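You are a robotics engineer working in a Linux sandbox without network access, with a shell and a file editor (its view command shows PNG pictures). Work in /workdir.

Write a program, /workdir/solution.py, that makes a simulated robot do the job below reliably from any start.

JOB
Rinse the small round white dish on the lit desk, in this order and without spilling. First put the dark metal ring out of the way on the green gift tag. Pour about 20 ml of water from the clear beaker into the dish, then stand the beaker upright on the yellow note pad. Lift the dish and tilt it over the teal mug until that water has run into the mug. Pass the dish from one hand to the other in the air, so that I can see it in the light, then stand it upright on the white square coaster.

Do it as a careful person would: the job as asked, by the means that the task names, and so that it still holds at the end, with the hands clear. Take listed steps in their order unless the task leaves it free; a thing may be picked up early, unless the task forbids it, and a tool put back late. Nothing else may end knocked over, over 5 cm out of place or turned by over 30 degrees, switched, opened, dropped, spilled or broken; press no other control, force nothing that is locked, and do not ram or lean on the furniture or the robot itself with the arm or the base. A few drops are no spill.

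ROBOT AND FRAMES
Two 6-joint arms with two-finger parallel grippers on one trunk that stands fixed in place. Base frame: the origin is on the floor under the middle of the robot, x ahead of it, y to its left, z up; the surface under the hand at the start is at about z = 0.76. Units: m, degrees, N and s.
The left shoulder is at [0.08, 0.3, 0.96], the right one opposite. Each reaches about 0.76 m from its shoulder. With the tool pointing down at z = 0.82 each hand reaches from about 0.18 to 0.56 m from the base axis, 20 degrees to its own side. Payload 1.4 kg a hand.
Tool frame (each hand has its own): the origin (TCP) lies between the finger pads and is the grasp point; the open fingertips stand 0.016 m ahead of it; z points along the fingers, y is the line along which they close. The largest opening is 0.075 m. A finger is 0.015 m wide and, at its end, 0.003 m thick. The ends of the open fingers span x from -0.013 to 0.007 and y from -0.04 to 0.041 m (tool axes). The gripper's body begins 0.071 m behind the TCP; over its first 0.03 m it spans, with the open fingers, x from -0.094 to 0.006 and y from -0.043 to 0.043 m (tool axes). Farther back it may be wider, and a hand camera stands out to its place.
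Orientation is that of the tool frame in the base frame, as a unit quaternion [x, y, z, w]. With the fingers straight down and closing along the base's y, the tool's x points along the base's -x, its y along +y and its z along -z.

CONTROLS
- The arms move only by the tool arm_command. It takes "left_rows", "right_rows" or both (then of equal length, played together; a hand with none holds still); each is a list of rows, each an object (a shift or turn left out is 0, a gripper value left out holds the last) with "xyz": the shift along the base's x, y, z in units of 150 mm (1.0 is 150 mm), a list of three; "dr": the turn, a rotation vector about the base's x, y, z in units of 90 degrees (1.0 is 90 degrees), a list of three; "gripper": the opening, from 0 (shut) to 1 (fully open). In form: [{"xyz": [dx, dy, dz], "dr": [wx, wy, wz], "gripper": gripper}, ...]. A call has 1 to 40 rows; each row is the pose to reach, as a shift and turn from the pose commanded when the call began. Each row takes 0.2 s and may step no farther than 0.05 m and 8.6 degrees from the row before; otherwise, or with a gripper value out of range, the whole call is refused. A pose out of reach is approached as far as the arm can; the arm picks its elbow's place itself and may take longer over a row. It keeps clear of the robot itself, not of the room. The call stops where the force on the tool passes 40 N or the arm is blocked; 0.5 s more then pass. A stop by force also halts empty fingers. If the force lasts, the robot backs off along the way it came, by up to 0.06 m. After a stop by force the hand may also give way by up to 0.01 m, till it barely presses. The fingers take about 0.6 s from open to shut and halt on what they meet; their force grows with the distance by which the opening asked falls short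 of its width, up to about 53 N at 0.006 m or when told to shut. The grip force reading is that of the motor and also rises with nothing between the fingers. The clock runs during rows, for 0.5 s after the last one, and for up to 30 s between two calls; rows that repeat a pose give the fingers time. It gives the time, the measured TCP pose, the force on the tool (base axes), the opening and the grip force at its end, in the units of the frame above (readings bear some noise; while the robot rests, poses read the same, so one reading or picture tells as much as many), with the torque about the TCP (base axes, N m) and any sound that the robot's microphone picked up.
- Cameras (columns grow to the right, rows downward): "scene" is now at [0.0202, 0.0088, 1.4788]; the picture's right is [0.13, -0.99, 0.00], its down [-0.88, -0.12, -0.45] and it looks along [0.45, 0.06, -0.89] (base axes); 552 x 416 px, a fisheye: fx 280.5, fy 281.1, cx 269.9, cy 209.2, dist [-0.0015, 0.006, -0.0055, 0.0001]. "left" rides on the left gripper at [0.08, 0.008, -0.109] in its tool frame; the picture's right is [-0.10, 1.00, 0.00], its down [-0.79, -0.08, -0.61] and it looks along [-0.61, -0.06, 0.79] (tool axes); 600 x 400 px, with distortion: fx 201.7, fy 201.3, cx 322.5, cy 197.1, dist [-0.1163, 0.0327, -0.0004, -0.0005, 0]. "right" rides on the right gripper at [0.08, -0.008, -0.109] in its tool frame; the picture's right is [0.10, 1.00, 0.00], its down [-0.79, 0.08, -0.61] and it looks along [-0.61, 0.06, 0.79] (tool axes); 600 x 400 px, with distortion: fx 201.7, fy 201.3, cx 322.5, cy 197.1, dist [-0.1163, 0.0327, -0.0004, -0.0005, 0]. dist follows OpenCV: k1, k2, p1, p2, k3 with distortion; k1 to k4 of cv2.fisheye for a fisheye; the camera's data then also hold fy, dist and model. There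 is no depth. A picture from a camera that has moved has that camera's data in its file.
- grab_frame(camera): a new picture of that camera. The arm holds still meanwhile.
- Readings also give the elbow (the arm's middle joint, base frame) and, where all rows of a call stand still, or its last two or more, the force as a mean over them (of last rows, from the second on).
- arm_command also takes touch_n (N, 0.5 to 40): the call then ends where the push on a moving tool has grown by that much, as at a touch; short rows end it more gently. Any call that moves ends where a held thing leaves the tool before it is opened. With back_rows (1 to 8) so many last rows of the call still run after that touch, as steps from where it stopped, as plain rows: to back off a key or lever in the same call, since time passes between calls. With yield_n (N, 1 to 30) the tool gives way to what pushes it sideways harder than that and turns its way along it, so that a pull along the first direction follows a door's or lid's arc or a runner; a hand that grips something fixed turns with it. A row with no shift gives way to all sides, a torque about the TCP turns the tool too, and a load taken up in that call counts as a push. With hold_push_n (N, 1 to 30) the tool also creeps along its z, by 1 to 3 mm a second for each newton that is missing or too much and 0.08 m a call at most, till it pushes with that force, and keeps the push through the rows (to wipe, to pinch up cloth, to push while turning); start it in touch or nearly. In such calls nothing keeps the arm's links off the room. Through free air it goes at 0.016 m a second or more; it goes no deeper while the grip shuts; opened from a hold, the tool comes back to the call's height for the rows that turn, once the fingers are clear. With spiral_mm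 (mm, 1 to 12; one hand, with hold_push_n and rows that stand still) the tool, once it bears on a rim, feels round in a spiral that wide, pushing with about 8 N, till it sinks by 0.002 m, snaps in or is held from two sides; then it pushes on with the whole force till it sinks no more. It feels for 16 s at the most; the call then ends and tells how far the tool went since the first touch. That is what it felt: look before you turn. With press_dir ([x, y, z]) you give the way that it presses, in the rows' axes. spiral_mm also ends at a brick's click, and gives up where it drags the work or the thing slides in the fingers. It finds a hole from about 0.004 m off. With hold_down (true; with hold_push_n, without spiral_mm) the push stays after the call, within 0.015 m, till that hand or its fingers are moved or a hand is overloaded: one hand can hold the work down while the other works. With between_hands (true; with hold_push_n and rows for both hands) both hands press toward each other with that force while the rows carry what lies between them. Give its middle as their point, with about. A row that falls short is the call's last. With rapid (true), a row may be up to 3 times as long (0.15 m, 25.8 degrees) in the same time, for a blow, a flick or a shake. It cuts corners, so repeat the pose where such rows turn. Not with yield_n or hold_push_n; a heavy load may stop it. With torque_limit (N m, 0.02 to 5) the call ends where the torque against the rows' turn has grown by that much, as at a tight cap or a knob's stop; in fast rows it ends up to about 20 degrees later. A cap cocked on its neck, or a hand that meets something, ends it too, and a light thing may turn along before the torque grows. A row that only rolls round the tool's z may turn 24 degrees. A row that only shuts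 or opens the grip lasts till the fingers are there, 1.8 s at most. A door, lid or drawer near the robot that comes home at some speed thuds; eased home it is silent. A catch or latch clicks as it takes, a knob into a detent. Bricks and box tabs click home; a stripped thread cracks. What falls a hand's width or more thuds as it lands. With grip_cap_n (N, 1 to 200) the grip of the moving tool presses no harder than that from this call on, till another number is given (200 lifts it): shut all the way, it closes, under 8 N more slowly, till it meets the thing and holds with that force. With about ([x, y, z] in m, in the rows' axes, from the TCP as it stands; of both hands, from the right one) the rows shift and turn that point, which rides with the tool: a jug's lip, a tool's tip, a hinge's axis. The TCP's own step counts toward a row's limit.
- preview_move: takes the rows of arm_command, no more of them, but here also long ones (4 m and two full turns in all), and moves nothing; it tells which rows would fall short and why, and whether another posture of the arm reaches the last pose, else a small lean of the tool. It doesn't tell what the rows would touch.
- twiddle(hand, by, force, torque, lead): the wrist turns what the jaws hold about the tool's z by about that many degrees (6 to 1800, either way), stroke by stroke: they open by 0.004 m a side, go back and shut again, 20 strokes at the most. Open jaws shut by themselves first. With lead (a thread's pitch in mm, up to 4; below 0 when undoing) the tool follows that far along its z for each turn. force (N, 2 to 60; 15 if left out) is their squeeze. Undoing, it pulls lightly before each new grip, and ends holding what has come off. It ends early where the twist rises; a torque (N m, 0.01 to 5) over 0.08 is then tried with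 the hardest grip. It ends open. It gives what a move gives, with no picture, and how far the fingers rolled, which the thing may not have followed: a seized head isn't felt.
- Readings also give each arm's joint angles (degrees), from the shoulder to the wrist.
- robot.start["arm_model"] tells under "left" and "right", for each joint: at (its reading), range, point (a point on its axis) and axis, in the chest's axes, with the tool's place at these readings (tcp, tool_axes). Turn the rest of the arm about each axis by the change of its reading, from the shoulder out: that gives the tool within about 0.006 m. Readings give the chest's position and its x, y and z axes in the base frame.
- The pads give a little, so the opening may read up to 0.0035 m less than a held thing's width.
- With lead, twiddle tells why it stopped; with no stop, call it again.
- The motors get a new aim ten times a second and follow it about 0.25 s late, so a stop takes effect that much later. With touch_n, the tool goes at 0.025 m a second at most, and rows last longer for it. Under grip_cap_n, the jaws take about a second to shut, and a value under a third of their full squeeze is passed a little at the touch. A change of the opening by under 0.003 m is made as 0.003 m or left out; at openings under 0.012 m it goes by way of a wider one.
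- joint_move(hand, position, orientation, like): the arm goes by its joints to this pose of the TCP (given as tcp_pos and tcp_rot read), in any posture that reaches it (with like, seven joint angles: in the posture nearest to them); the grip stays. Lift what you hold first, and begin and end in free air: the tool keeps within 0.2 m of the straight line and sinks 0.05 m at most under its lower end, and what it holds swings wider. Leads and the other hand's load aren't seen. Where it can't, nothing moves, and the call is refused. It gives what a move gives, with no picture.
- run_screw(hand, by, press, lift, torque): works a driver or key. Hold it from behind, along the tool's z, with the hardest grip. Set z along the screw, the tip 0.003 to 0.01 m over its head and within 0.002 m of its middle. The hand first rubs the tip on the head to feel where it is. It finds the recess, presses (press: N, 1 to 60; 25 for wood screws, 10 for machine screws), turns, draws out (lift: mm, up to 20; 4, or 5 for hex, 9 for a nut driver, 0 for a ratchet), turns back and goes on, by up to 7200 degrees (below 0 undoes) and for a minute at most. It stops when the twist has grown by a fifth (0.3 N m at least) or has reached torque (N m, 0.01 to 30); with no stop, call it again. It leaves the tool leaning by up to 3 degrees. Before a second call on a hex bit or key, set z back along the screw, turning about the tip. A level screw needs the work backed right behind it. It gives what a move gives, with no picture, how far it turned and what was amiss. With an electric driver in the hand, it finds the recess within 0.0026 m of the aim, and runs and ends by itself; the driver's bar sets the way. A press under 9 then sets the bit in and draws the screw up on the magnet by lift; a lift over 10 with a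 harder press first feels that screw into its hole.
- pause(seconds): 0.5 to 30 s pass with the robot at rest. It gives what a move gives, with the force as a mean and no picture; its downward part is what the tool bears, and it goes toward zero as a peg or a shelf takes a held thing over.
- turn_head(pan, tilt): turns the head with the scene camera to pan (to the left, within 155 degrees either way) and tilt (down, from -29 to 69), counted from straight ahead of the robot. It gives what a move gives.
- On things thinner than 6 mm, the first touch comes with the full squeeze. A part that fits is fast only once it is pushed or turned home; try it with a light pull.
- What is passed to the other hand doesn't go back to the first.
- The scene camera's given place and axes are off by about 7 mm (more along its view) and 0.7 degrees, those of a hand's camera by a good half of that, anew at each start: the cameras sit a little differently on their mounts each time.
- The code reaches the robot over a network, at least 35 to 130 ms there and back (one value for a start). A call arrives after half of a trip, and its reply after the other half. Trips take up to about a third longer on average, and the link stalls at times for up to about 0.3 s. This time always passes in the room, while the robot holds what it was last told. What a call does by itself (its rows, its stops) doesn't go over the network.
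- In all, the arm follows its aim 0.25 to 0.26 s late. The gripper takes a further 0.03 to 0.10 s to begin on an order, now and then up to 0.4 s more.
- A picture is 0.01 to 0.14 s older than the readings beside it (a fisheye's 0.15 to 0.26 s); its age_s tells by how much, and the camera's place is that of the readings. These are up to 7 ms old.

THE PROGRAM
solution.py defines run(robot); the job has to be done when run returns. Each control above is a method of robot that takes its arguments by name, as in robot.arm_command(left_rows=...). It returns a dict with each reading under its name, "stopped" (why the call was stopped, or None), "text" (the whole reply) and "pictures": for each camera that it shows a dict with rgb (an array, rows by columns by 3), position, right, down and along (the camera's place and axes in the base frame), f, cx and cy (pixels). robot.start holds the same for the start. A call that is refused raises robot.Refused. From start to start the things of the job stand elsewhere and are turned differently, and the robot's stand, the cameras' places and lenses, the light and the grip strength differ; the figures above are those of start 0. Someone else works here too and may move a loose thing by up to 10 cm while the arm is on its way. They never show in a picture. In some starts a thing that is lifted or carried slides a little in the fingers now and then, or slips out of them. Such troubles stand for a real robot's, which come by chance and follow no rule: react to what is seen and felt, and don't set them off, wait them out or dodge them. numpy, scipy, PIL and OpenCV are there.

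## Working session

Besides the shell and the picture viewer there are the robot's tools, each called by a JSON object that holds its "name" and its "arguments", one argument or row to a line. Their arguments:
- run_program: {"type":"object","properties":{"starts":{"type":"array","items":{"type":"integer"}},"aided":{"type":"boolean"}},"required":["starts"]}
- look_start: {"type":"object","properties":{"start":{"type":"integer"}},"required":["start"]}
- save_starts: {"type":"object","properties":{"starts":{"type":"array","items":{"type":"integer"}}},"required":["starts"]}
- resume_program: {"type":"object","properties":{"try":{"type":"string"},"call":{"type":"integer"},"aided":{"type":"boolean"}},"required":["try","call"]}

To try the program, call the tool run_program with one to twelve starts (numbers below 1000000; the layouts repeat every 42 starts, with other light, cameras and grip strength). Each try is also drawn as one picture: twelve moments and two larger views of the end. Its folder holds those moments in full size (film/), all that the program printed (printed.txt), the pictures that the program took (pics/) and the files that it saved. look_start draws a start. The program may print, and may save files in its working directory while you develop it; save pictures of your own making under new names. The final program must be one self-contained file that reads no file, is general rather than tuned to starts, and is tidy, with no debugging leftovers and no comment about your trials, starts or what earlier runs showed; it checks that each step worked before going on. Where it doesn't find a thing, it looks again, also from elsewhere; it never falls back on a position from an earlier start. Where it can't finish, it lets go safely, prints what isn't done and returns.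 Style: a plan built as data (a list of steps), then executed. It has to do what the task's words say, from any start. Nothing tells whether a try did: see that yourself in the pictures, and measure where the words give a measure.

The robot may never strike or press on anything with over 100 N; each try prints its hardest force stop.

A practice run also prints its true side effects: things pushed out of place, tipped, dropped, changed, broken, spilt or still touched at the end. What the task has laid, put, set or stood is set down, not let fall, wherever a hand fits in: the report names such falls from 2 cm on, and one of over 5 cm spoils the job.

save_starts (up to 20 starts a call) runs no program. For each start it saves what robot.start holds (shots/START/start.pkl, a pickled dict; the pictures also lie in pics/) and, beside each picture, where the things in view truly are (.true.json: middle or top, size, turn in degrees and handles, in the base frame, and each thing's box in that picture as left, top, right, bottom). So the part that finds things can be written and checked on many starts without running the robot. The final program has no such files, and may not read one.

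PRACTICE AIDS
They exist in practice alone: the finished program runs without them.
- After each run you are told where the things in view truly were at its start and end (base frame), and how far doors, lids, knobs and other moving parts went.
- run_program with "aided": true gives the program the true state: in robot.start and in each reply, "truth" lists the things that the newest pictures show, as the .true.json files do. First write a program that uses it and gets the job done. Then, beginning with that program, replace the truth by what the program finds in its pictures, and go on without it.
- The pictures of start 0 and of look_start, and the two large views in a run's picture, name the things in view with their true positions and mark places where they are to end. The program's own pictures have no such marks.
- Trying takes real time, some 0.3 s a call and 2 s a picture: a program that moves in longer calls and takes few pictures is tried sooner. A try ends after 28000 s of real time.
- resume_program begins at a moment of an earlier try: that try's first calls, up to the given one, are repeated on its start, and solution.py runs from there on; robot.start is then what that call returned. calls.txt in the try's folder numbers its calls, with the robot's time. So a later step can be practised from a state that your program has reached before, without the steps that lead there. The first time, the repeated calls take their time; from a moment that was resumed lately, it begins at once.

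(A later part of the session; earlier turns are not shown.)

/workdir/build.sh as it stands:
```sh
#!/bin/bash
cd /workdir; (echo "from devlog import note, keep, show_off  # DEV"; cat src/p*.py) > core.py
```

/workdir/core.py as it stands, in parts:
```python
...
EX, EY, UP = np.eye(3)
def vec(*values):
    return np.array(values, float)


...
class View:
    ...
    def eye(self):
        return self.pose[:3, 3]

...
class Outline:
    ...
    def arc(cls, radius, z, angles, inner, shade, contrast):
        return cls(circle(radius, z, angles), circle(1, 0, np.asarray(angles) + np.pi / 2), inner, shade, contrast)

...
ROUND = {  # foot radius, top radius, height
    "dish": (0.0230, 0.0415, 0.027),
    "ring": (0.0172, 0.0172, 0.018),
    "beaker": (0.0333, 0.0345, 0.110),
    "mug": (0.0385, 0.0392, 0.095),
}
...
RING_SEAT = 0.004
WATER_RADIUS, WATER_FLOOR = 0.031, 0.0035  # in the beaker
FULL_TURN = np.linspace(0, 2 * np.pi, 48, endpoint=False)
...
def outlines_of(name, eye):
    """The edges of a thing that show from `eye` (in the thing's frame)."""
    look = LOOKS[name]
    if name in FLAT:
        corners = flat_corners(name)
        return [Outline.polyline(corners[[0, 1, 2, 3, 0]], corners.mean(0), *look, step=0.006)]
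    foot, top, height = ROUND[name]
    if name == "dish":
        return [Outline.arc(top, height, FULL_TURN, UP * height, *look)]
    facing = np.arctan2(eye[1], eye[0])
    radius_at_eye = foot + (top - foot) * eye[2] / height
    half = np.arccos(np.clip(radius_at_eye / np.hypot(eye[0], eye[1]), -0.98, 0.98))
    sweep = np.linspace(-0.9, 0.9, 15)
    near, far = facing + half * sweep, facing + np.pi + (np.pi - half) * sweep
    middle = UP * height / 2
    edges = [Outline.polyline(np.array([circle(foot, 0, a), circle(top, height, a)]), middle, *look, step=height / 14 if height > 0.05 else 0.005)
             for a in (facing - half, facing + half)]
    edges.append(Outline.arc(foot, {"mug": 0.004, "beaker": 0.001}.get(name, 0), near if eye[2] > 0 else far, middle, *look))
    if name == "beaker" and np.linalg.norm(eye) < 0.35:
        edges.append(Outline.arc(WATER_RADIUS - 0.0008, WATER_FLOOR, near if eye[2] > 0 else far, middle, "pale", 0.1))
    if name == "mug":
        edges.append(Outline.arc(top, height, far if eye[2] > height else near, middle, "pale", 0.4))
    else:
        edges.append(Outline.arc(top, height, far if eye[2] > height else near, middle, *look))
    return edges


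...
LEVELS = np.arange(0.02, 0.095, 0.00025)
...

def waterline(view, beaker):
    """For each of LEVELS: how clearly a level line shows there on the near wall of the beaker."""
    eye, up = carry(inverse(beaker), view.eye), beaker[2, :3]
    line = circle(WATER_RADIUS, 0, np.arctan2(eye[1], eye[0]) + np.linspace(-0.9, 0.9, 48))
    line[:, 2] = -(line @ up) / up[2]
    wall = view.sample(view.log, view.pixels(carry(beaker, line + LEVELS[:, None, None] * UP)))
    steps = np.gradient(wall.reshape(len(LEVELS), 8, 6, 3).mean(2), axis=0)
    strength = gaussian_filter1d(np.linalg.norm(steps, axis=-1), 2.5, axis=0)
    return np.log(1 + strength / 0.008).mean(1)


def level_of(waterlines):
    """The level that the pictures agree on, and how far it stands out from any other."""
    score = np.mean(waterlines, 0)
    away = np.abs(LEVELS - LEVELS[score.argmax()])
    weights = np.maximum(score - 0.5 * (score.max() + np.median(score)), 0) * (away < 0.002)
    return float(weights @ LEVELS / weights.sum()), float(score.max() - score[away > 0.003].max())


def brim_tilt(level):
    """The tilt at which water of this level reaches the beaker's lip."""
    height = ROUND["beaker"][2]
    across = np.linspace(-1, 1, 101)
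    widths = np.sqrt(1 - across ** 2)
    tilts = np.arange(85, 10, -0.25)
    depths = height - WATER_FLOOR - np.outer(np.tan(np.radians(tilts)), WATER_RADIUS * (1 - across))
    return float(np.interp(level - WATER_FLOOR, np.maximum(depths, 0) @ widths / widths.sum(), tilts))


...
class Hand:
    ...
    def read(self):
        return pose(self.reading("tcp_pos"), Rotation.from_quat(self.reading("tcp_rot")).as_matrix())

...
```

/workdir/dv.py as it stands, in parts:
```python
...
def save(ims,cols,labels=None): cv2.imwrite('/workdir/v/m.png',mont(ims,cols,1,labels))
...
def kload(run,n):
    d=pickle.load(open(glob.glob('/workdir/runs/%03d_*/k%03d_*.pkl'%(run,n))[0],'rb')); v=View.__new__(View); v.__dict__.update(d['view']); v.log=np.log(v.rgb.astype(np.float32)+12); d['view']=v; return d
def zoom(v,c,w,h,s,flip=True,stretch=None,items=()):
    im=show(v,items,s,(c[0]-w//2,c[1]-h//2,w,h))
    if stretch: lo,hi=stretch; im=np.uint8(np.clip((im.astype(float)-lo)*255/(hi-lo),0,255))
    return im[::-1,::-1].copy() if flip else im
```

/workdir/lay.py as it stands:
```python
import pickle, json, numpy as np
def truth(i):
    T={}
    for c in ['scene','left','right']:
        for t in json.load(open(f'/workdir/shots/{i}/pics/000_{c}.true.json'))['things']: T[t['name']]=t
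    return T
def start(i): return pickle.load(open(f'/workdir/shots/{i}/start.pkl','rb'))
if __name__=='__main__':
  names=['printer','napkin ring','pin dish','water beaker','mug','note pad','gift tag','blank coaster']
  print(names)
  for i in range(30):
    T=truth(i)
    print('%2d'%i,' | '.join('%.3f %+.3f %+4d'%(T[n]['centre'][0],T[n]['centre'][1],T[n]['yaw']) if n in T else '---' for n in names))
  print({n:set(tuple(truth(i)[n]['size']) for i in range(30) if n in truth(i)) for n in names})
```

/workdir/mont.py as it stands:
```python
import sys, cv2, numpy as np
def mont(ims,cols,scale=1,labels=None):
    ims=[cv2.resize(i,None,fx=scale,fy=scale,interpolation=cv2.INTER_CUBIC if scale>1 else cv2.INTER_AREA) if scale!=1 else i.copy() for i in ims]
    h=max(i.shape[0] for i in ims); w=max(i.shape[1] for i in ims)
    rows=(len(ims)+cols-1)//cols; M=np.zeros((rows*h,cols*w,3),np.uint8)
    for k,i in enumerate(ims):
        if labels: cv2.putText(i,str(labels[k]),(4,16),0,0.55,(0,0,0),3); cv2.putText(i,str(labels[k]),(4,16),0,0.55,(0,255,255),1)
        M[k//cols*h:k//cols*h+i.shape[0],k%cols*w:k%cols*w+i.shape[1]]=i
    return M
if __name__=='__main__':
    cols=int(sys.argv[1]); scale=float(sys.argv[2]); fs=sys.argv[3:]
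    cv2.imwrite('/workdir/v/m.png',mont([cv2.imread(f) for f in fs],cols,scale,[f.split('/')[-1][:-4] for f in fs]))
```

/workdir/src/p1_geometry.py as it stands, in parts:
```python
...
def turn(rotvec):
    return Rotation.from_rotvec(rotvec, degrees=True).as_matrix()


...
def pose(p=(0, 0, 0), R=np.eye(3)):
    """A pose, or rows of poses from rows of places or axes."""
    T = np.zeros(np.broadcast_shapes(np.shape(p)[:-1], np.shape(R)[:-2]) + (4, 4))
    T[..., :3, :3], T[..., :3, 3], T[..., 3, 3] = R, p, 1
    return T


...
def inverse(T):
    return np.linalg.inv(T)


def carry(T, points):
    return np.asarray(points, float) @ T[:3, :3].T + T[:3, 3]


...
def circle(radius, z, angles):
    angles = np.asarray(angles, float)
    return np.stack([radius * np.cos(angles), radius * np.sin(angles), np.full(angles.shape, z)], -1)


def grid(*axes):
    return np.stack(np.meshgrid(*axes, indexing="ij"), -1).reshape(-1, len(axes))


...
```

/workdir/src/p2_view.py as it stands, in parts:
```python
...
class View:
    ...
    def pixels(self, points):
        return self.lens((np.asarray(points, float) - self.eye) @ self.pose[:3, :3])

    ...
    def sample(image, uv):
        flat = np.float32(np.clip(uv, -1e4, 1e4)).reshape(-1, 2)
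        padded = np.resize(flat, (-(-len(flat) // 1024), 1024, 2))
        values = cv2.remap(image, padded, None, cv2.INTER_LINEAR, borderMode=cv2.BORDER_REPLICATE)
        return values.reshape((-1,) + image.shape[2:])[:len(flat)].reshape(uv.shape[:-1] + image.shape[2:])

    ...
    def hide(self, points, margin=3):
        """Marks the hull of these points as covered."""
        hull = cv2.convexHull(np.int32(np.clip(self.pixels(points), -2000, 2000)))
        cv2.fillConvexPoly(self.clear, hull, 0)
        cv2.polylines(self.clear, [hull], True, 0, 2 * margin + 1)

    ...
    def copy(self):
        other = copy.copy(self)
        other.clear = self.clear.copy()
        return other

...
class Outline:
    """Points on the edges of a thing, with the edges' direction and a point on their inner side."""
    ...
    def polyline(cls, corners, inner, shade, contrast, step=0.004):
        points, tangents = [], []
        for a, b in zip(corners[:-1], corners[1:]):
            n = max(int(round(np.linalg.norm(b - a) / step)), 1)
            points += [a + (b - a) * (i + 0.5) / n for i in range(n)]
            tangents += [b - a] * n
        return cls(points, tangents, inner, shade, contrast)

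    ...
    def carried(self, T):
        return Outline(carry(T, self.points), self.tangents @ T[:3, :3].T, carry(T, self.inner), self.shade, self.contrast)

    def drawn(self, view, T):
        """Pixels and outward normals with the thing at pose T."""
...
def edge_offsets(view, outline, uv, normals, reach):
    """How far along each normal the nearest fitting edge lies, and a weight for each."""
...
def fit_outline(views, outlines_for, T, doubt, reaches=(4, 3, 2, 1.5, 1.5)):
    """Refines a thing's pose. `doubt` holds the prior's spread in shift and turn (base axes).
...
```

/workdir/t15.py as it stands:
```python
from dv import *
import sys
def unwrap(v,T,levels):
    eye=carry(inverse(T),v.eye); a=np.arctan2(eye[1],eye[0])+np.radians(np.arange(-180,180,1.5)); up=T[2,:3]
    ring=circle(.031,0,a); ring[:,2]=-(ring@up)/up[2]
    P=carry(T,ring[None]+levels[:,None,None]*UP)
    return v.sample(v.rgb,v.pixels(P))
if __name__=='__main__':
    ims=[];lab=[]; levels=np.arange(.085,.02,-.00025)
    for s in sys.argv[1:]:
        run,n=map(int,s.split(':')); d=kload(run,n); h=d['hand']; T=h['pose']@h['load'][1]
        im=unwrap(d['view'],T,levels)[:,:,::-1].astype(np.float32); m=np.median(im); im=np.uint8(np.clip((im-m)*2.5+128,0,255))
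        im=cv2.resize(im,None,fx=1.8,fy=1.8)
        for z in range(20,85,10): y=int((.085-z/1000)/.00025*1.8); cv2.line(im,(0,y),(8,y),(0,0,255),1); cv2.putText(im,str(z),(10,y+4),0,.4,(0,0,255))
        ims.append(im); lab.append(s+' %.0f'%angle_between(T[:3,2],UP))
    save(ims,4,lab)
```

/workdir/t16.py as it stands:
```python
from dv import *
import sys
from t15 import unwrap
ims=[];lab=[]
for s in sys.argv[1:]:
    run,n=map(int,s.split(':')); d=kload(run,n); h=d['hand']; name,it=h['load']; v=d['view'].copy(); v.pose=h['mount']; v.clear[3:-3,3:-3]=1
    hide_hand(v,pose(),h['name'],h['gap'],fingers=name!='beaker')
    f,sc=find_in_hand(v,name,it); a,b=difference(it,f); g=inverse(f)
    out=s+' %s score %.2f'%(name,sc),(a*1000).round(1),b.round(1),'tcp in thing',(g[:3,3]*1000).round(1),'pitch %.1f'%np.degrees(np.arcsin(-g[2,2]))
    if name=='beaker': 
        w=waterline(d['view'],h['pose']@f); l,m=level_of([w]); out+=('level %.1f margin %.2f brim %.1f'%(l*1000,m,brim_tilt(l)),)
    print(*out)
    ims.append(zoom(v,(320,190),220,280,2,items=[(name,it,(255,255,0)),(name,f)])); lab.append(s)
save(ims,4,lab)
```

View /workdir/v/m.png

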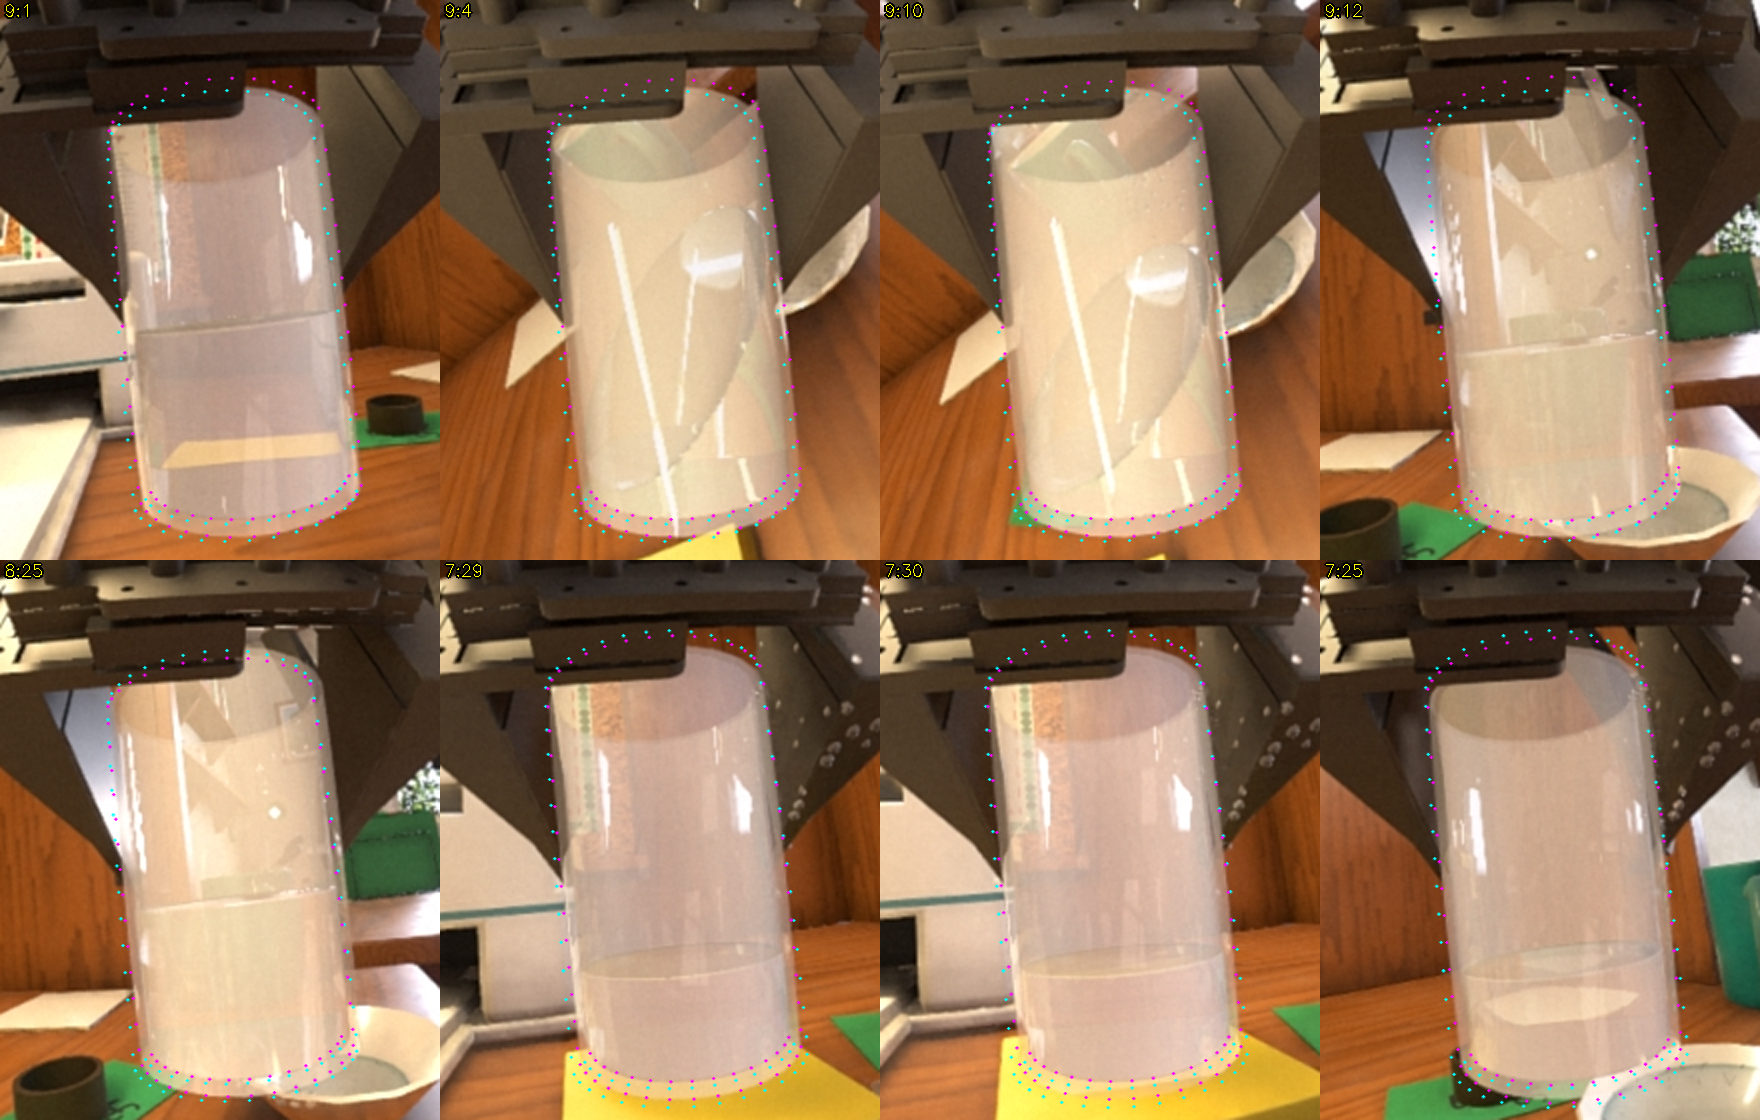

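```bash
cd /workdir; python3 -c "
from dv import *
print(truth(2)['water beaker']); print(truth(2)['pin dish'])"; cat > t17.py <<'E'
from dv import *
import sys
ims=[];lab=[]
def outl(eye,rf,rt,ri):
    facing=np.arctan2(eye[1],eye[0]); H=.11; half=np.arccos((rf+(rt-rf)*eye[2]/H)/np.hypot(*eye[:2])); sw=np.linspace(-.9,.9,15); near,far=facing+half*sw,facing+np.pi+(np.pi-half)*sw*.8; mid=UP*H/2
    e=[Outline.polyline(np.array([circle(rf,0,a),circle(rt,H,a)]),mid,'pale',.15,step=H/20) for a in (facing-half,facing+half)]
    e.append(Outline.arc(rf,.001,near,mid,'pale',.15)); e.append(Outline.arc(rt,H,near,mid,'pale',.15)); e.append(Outline.arc(ri,H,far,UP*.02,'white',.15)); e.append(Outline.arc(.0302,.0035,near,mid,'pale',.1))
    return e
for s in sys.argv[1:]:
    run,n=map(int,s.split(':')); d=kload(run,n); h=d['hand']; name,it=kload(9,1)['hand']['load']; v=d['view'].copy(); v.pose=h['mount']; v.clear[3:-3,3:-3]=1
    v.hide(grid((0.007, -0.01), (h['gap'] / 2 + vec(-0.039, 0.02)), (-0.063, -0.07)))
    o=lambda eye:[x.carried(it) for x in outl(carry(inverse(it),eye),.0333,.0345,.0325)]
    M,sc,cov=fit_outline([v],o,pose(),(.004,.002,.004,1,4,1),(5,4,3,2,1.5,1.5)); f=M@it; g=inverse(f)
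    print(s,'%.2f'%sc,(g[:3,3]*1000).round(1),'pitch %.1f'%np.degrees(np.arcsin(-g[2,2])))
    oo=outl(carry(inverse(f),v.eye),.0333,.0345,.0325)
    for x in oo:
        uv,nn=x.drawn(v,f); off,w=edge_offsets(v,x,uv,nn,3); print('   ',' '.join('%4.1f'%a if b>.4 else '   .' for a,b in zip(off,w)))
    ims.append(zoom(v,(322,195),150,260,4,items=[(oo,f)])); lab.append(s)
save(ims,3,lab)
E
python3 t17.py 9:4 7:29 9:1
```

```text
{'name': 'water beaker', 'centre': [0.47, 0.17, 0.815], 'size': [0.072, 0.068, 0.11], 'yaw': -90.0, 'tilt': 0, 'foot_top_z': [0.76, 0.87], 'box': [573, 193, 661, 271]}
{'name': 'pin dish', 'centre': [0.47, 0.03, 0.773], 'size': [0.084, 0.084, 0.027], 'yaw': -90.0, 'tilt': 0, 'foot_top_z': [0.76, 0.787], 'box': [506, 190, 572, 230]}
9:4 0.65 [ 2.1  0.1 64. ] pitch 28.4
    -1.5 -1.1 -0.8 -0.2  0.2  0.4  0.9  0.7  0.2    .  1.5  2.0  2.2  2.2  2.5  2.9  3.2    .  3.2    .
    -0.2 -0.1 -0.1 -0.1 -0.2  0.2  0.2  0.4  0.3    .  0.1  0.5  0.3  0.4  0.3  0.3  0.2  0.3  0.1  0.2
    -1.3 -0.1  0.4  0.5  0.9  0.7  0.6  0.1  0.2  0.6  0.4 -0.1 -0.3 -0.2 -0.4
       .    .    .    .    .    .    .    .    .    .    .  0.2  0.2    .    .
     0.8  0.4  0.3 -0.0 -0.2 -0.1 -0.5 -0.7 -1.0 -1.0 -1.1 -1.3 -1.6    .    .
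       .    . -0.6 -0.4 -0.8 -0.3 -0.1 -0.6 -1.2    . -1.6 -1.0 -0.7 -1.2 -1.1
7:29 0.72 [ 2.5  0.2 64.5] pitch 29.2
       .  0.0    .    .    .    .    .    .    .    .  2.2  2.4  2.9    .  3.1 -1.5 -0.9 -0.1  0.6    .
    -0.1 -0.3 -0.0  0.2  0.1 -0.1  0.2  0.3  0.3  0.2 -0.1  1.0  0.3  0.2  0.0  0.3  0.2  0.4  0.8  2.2
       . -0.5  0.0  0.3  0.6  0.7  0.2  0.4  0.3  0.1 -0.0 -0.3 -0.3 -0.3 -0.6
       .    .    .    .    .    .    .    .    .    .    .  1.2  0.6 -0.1 -0.3
     1.7  0.6  0.4  0.2  0.1  0.0 -0.1 -0.8 -0.5 -0.8 -1.1 -0.7 -1.8 -1.6    .
    -0.1  0.1  0.2  0.3  0.1  0.1 -0.2 -0.1 -0.2 -0.4 -0.8 -0.5 -0.4 -0.3 -0.2
9:1 0.71 [ 1.8  0.3 64.3] pitch 28.9
    -0.8 -0.5 -0.2  0.1    .    .    .    .    .    .  1.9  2.5  2.2  2.5  2.9  3.2 -0.5    .    .    .
    -0.1 -0.2    . -0.4  0.3  0.1  0.2  0.8  0.2  0.1  0.2  0.8  0.1  0.0  0.0  0.1  0.1  0.3  0.3  0.3
    -0.7  0.2  0.4  0.3  0.3  0.4  0.0  0.1  0.1 -0.3 -0.0 -0.1 -0.4 -0.1 -0.4
       .    .    .    .    .    .    .    .    .    .    .  1.3  0.9 -0.0 -0.2
     1.4  0.9    .  0.3 -0.1 -0.2 -0.3 -0.6 -1.0 -1.1 -1.5 -1.2 -2.8    .    .
    -0.1  0.8  1.0  0.6  0.2  0.2 -0.3 -0.1 -0.5 -0.3 -0.2 -0.4 -0.4 -0.4 -0.2
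```

View /workdir/v/m.png

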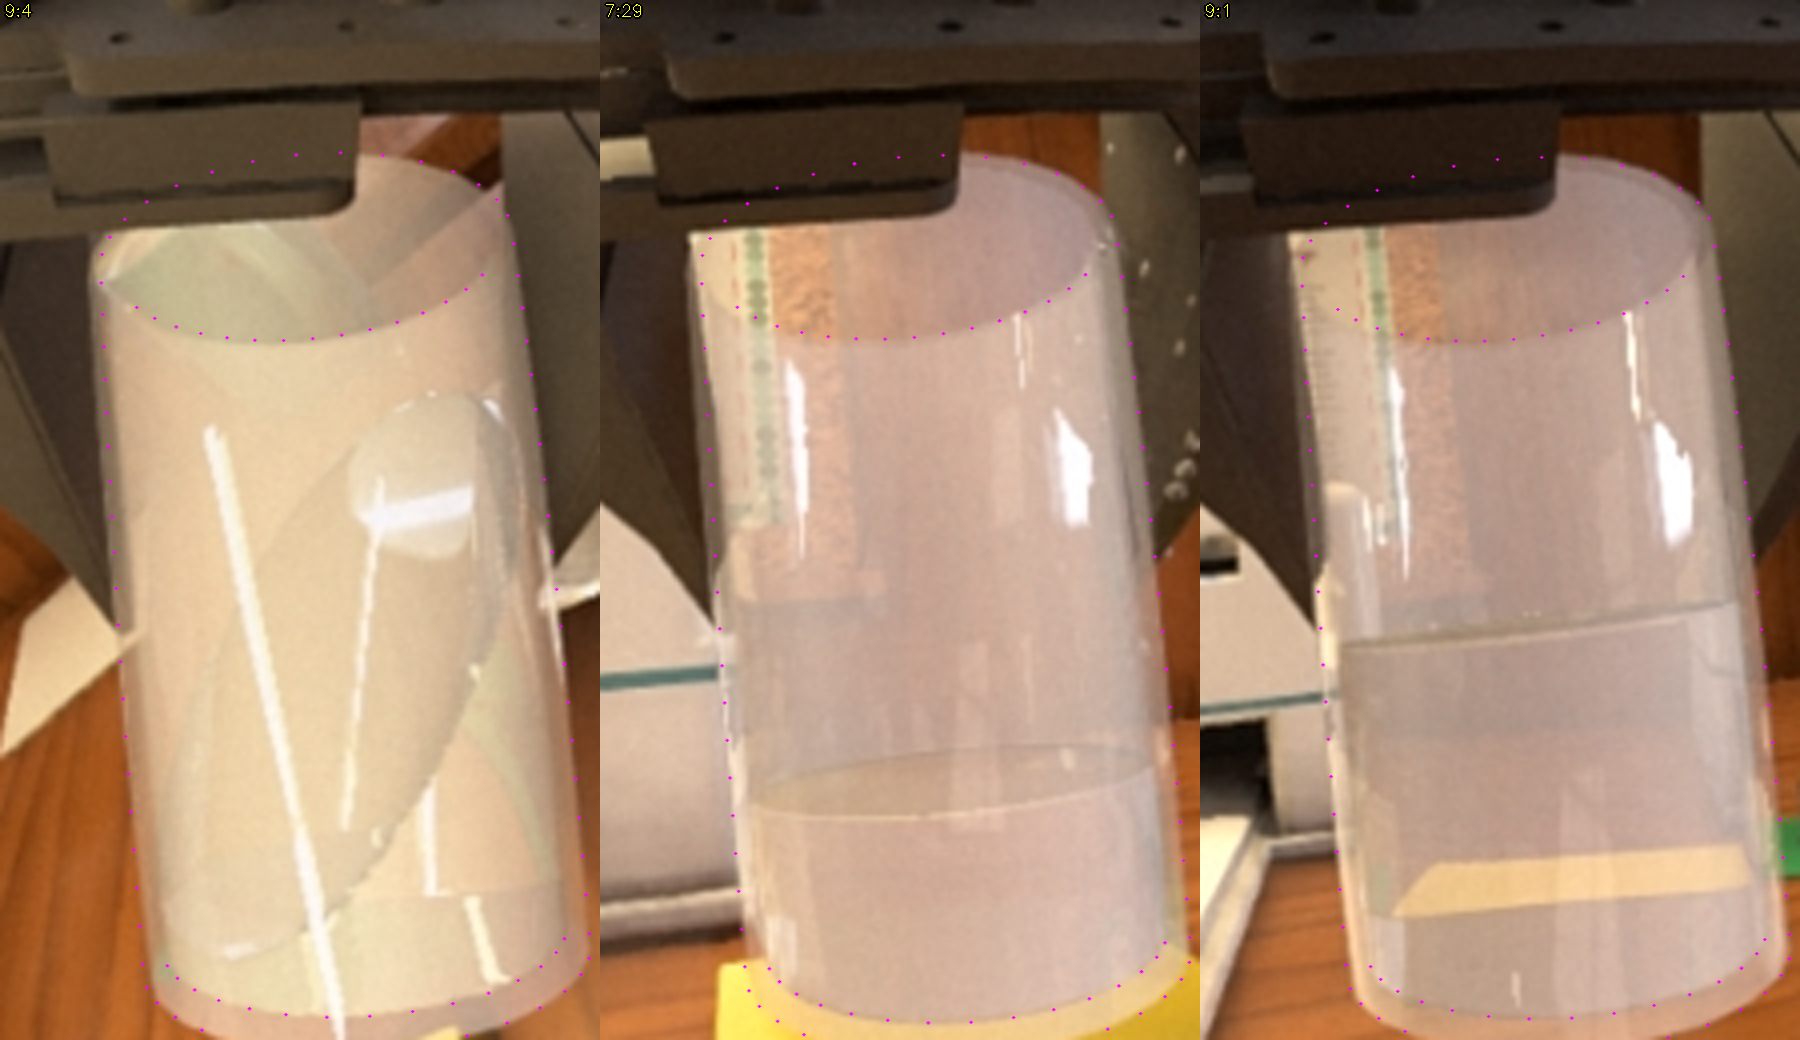

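```bash
cd /workdir; python3 -c "
from dv import *
print([(truth(i)['water beaker']['size'][:2],truth(i)['water beaker']['yaw']) for i in range(0,30,3)])"; cat > t17.py <<'E'
from dv import *
import sys
from scipy.optimize import least_squares
def outl(eye,rf,rt,ri,rw,zw,zf):
    facing=np.arctan2(eye[1],eye[0]); H=.11; half=np.arccos((rf+(rt-rf)*eye[2]/H)/np.hypot(*eye[:2])); sw=np.linspace(-.9,.9,15); near,far=facing+half*sw,facing+np.pi+(np.pi-half)*sw*.8; mid=UP*H/2
    e=[Outline.polyline(np.array([circle(rf,0,a),circle(rt,H,a)]),mid,'pale',.15,step=H/20) for a in (facing-half,facing+half)]
    e.append(Outline.arc(rf,zf,near,mid,'pale',.15)); e.append(Outline.arc(rt,H,near,mid,'pale',.15)); e.append(Outline.arc(ri,H,far,UP*.02,'white',.15)); e.append(Outline.arc(rw,zw,near,mid,'pale',.1))
    return e
vs=[]
for s in '9:4 9:10 7:29 9:1 7:25 7:30 8:4 8:8'.split():
    run,n=map(int,s.split(':')); d=kload(run,n); h=d['hand']; name,it=kload(9,1)['hand']['load']; v=d['view'].copy(); v.pose=h['mount']; v.clear[3:-3,3:-3]=1
    v.hide(grid((0.007, -0.01), (h['gap'] / 2 + vec(-0.039, 0.02)), (-0.063, -0.07))); vs.append(v)
x=np.array([0,0,0,0,0,0,32.9,35.7,33.5,30.2,3.5])
def model(x):
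    f=pose(x[:3]/1000,turn(x[3:6]))@it; return f,outl(carry(inverse(f),vs[0].eye),*(x[6:]/1000),0.0005)
for reach in (4,3,2,2,1.5,1.5):
    f,oo=model(x); data=[]
    for v in vs:
        for k,o in enumerate(oo):
            uv,nn=o.drawn(v,f); off,w=edge_offsets(v,o,uv,nn,reach); data.append((v,k,uv+off[:,None]*nn,nn,w))
    def res(x):
        f,oo=model(x); return np.r_[np.concatenate([((oo[k].drawn(v,f)[0]-p)*nn).sum(1)*np.sqrt(w) for v,k,p,nn,w in data]),x[5]/.3]
    r=least_squares(res,x,loss='cauchy',f_scale=.5); x=r.x
sd=np.sqrt(np.diag(np.linalg.inv(r.jac.T@r.jac)))*.4; print(x.round(2),sd.round(2)); f,oo=model(x); g=inverse(f); print((g[:3,3]*1000).round(1),'pitch %.1f'%np.degrees(np.arcsin(-g[2,2])),'roll',np.degrees(g[2,1]))
for v in vs[:3]:
  for o in oo:
    uv,nn=o.drawn(v,f); off,w=edge_offsets(v,o,uv,nn,2); print('   ',' '.join('%4.1f'%a if b>.4 else '   .' for a,b in zip(off,w)))
  print()
E
python3 t17.py
```

```text
[([0.072, 0.068], -90.0), ([0.072, 0.068], -90.0), ([0.072, 0.068], -90.0), ([0.072, 0.068], 5.0), ([0.072, 0.068], 1.0), ([0.072, 0.068], 1.0), ([0.072, 0.068], -7.0), ([0.072, 0.068], -90.0), ([0.072, 0.068], 1.0), ([0.072, 0.068], -8.0)]
[-1.09 -1.82  0.26 -0.23 -0.47 -0.   33.2  36.12 32.75 30.4   3.65] [0.05 0.03 0.15 0.24 0.15 0.12 0.08 0.06 0.21 0.17 0.12]
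[ 1.2 -0.3 64.3] pitch 28.6 roll 0.15055800540996897
    -0.4 -0.3 -0.3 -0.3  0.3  0.3  0.2 -0.2 -0.4    . -0.0  0.1 -0.3 -0.2 -0.0  0.3  0.0  0.0 -0.4 -0.1
    -0.3 -0.0 -0.1 -0.2 -0.2  0.0 -0.0  0.2  0.0    . -0.1  0.1 -0.1  0.0 -0.2 -0.2 -0.3 -0.2 -0.4 -0.3
    -0.2 -0.2  0.2  0.1 -0.0  0.1 -0.1 -0.9 -0.4  0.1  0.0 -0.3 -0.4 -0.1 -0.3
       .    .    .    .    .    .    .    .    .    .    . -0.1 -0.2    .    .
    -0.1 -0.3 -0.1 -0.2 -0.2 -0.1 -0.1 -0.1 -0.4 -0.3  0.0 -0.0 -0.1    .  1.9
       .    . -0.5 -0.1 -0.8 -0.2  0.1 -0.4 -0.8    . -1.8 -0.5 -0.2 -0.7 -1.2

     0.6 -0.2 -0.3 -0.1 -0.2  0.3  0.3 -0.3    .    .  0.0  0.2 -0.3 -0.2 -0.1  0.2  0.0    . -0.3 -1.1
    -0.1 -0.0 -0.1 -0.3  0.0  0.1  0.2  0.1    .    . -0.1  0.1 -0.1 -0.1 -0.1 -0.1 -0.3 -0.4 -0.5 -0.4
       .    .    .  0.1 -0.1  0.2 -0.3 -0.0 -0.2 -0.3 -0.0 -0.2 -0.3 -0.2 -0.2
       .    .    .    .    .    .    .    .    .    .    .    . -1.1 -0.9    .
    -0.1  0.1  0.1 -0.1 -0.1  0.6 -0.1 -0.0 -0.4 -0.3  0.0 -0.1    .    .    .
       .    .    .    .    .    . -0.3 -0.6 -0.1 -0.4 -1.2 -0.5 -0.5 -1.0 -1.6

    -2.2  0.5    .    .    .    .    .    .    .    .  0.2  0.3  0.5  0.5  0.2  0.4  0.2  0.3  0.3 -0.0
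    -0.1 -0.1 -0.0  0.4  0.4  0.2  0.6  0.3  0.2  0.2  0.1  1.2  0.5  0.3  0.2  0.8  0.6  0.7  1.0    .
    -1.8  0.1  0.4  0.6  1.0  1.3  1.1  1.1  1.3  1.1  1.1  0.9  0.7  0.5 -0.0
       .    .    .    .    .    .    .    .    .    .    .  0.8  0.4 -0.1 -0.0
    -0.2 -0.2  0.4  0.5  0.4  0.4  0.5  0.0  0.5  0.4 -0.1  0.6  0.2  0.6    .
     0.2  0.7  1.0  1.3  1.2  1.6  1.6  1.5  1.8  1.4  1.3  1.3  1.1  0.7  0.4
```

```bash
cd /workdir; cat > ed.py <<'E'
def sub(f,a,b,n=1):
    f='/workdir/src/'+[x for x in __import__('os').listdir('/workdir/src') if x.startswith(f)][0]
    s=open(f).read(); assert s.count(a)==n,(f,a,s.count(a)); open(f,'w').write(s.replace(a,b))
def cut(f,a,b,new):
    f='/workdir/src/'+[x for x in __import__('os').listdir('/workdir/src') if x.startswith(f)][0]
    s=open(f).read(); assert s.count(a)==1,(f,a,s.count(a)); i=s.index(a); j=len(s) if b is None else s.index(b,i+1); open(f,'w').write(s[:i]+new+s[j:])
E
python3 - <<'E'
from ed import *
sub('p3','"beaker": (0.0333, 0.0345, 0.110)','"beaker": (0.0332, 0.0361, 0.110)')
sub('p3','WATER_RADIUS, WATER_FLOOR = 0.031, 0.0035  # in the beaker','GLASS, GLASS_FLOOR = 0.003, 0.0035  # thickness of the beaker\'s wall and floor')
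sub('p3','''        edges.append(Outline.arc(WATER_RADIUS - 0.0008, WATER_FLOOR, near if eye[2] > 0 else far, middle, "pale", 0.1))
''','''        edges.append(Outline.arc(foot - GLASS, GLASS_FLOOR, near if eye[2] > 0 else far, middle, "pale", 0.1))
        if eye[2] < 0.8 * height:
            edges.append(Outline.arc(top - GLASS, height, far[2:-2], 0.02 * UP, "white", 0.12))
''')
sub('p3','{"mug": 0.004, "beaker": 0.001}.get(name, 0)','0.004 * (name == "mug")')
cut('p5','def waterline','def level_of','''def bore(z):
    """The beaker's inner radius at height z."""
    foot, top, height = ROUND["beaker"]
    return foot - GLASS + (top - foot) * z / height


def waterline(view, beaker):
    """For each of LEVELS: how clearly a level line shows there on the near wall of the beaker."""
    eye, up = carry(inverse(beaker), view.eye), beaker[2, :3]
    line = circle(1, 0, np.arctan2(eye[1], eye[0]) + np.linspace(-0.9, 0.9, 48))
    line[:, 2] = -(line @ up) / up[2]
    levels = LEVELS[:, None, None]
    wall = view.sample(view.log, view.pixels(carry(beaker, bore(levels) * line + levels * UP)))
    steps = np.gradient(wall.reshape(len(LEVELS), 8, 6, 3).mean(2), axis=0)
    strength = gaussian_filter1d(np.linalg.norm(steps, axis=-1), 2.5, axis=0)
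    return np.log(1 + strength / 0.008).mean(1)


''')
cut('p5','def brim_tilt',None,'''def millilitres(level):
    return 1e6 * np.pi * bore((level + GLASS_FLOOR) / 2) ** 2 * (level - GLASS_FLOOR)


def brim_tilt(water):
    """The tilt at which so many ml reach the beaker's lip."""
    height = ROUND["beaker"][2]
    z, dz = np.linspace(GLASS_FLOOR, height, 400, retstep=True)
    tilts = np.arange(85, 10, -0.5)
    shore = np.clip((bore(height) - np.outer(1 / np.tan(np.radians(tilts)), height - z)) / bore(z), -1, 1)
    wet = bore(z) ** 2 * (np.arccos(shore) - shore * np.sqrt(1 - shore ** 2))
    return float(np.interp(water, 1e6 * dz * wet.sum(1), tilts))
''')
E
./build.sh; sed -i "s/brim_tilt(l)),)/brim_tilt(millilitres(l)))+' ml %.1f'%millilitres(l),)/" t16.py; python3 t16.py 9:1 9:4 9:10 9:12 8:25 7:29 7:30 7:25 6:13 6:16 6:17 6:22; cat t3.py | head -30; ls t[1-8].py; grep -l find_on_desk t*.py
```

```text
9:1 beaker score 0.76 [-1.4 -1.9  1.3] [-0.  -0.7 -0.1] tcp in thing [ 0.9 -0.2 64.5] pitch 28.8 level 50.7 margin 0.62 brim 61.5 ml 141.8
9:4 beaker score 0.84 [-1.7 -1.7  0.8] [-0.1 -0.4  0.1] tcp in thing [ 0.8 -0.3 64. ] pitch 28.5 level 34.6 margin 0.33 brim 68.7 ml 92.2
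9:10 beaker score 0.74 [-1.7 -1.7  0.6] [-0.1 -0.3  0. ] tcp in thing [ 0.9 -0.3 63.9] pitch 28.5 level 20.8 margin 0.45 brim 75.5 ml 50.5
9:12 beaker score 0.50 [-1.4 -1.6  1.2] [-0.1 -0.9  0.1] tcp in thing [ 1.3 -0.4 64.4] pitch 29.1 level 43.9 margin 0.78 brim 64.5 ml 120.7
8:25 beaker score 0.42 [-0.7 -1.7  2.2] [ 0.  -2.  -0.2] tcp in thing [ 1.9 -0.7 65.5] pitch 30.2 level 46.0 margin 0.79 brim 63.6 ml 127.0
7:29 beaker score 0.84 [-2.7 -1.3  7.6] [-0.1 -1.3 -0.2] tcp in thing [ 1.6 -0.3 64.6] pitch 29.5 level 26.6 margin 0.54 brim 72.5 ml 68.0
7:30 beaker score 0.73 [-2.5 -0.8  6.4] [-0.2 -0.7  0.1] tcp in thing [ 2.  -0.5 64.2] pitch 28.9 level 26.7 margin 0.55 brim 72.4 ml 68.3
7:25 beaker score 0.46 [ 0.1 -1.2  8.8] [ 0.4 -3.8 -0.7] tcp in thing [ 4.7 -1.7 67.5] pitch 32.0 level 30.3 margin 0.36 brim 70.7 ml 79.1
6:13 ring score 1.00 [-0.  -1.2 -0.9] [ 0.2  1.5 -0.1] tcp in thing [-5.2  2.3 24.5] pitch 49.9
6:16 ring score 0.40 [ 3.8 -0.2 -5. ] [ 0.1 -2.  -0. ] tcp in thing [ 0.7 -1.7 23.8] pitch 53.5
6:17 ring score 0.63 [-0.7 -0.7  0.6] [ 0.1  0.3 -0. ] tcp in thing [-6.2  2.3 25.4] pitch 51.1
6:22 beaker score 0.86 [-2.  -1.6  5.8] [-0.1 -0.7 -0.1] tcp in thing [ 0.7 -0.1 64.3] pitch 28.8 level 50.4 margin 0.58 brim 61.6 ml 140.9
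from dv import *
out=[]
for run in sorted(glob.glob('runs/005_*')):
  for h in HANDS:
    ds=[pickle.load(open(f,'rb')) for f in sorted(glob.glob(run+'/s*_%s_*.pkl'%h))]
    M,q=calib([d['pic'] for d in ds[:8]],h); print(run,h,'mount',(M[:3,3]-nominal_mount(h)[:3,3])*1000,rotvec_of(M[:3,:3]@nominal_mount(h)[:3,:3].T),q)
    for d in ds:
        v=View(d['pic']); read=v.pose@inverse(nominal_mount(h)); v.pose=read@M; hide_hand(v,read,h,.075)
        R,C=v.room_turn(4); v.pose[:3,:3]=R@v.pose[:3,:3]
        n='dish'; T=tpose(d['truth'][NAMES[n]]); G=grid(*[span(.024,.003)]*3); sc=search_outline(v,outlines_of(n,carry(inverse(T),v.eye)),T,G,3)
        T2,q=fit_outline([v],lambda e:outlines_of(n,e),shifted(T,G[sc.argmax()]),[.02]*3+[0]*3); v.pose[:3,3]-=(T2-T)[:3,3]
        true=v.pose@inverse(M); qr=joints_for(h,read)[0][0]; qt=joints_for(h,true)[0][0]
        out.append(dict(run=run,h=h,read=read,true=true,q=qr,qt=qt,fit=q,sd=np.sqrt(np.linalg.eigvalsh(C)).max(),eye=v.eye.copy(),cmd=d['read']['cmd'],M=M,dish=T[:3,3]))
        if run.endswith('4'): print(qr.round(0),'dq',(qt-qr).round(1),'dp',((true-read)[:3,3]*1000).round(1),'rot',rotvec_of(R).round(1),'%.2f %.2f'%(q,out[-1]['sd']))
pickle.dump(out,open('cal.pkl','wb'))
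t1.py
t2.py
t3.py
t4.py
t5.py
t6.py
t7.py
t8.py
t6.py
```

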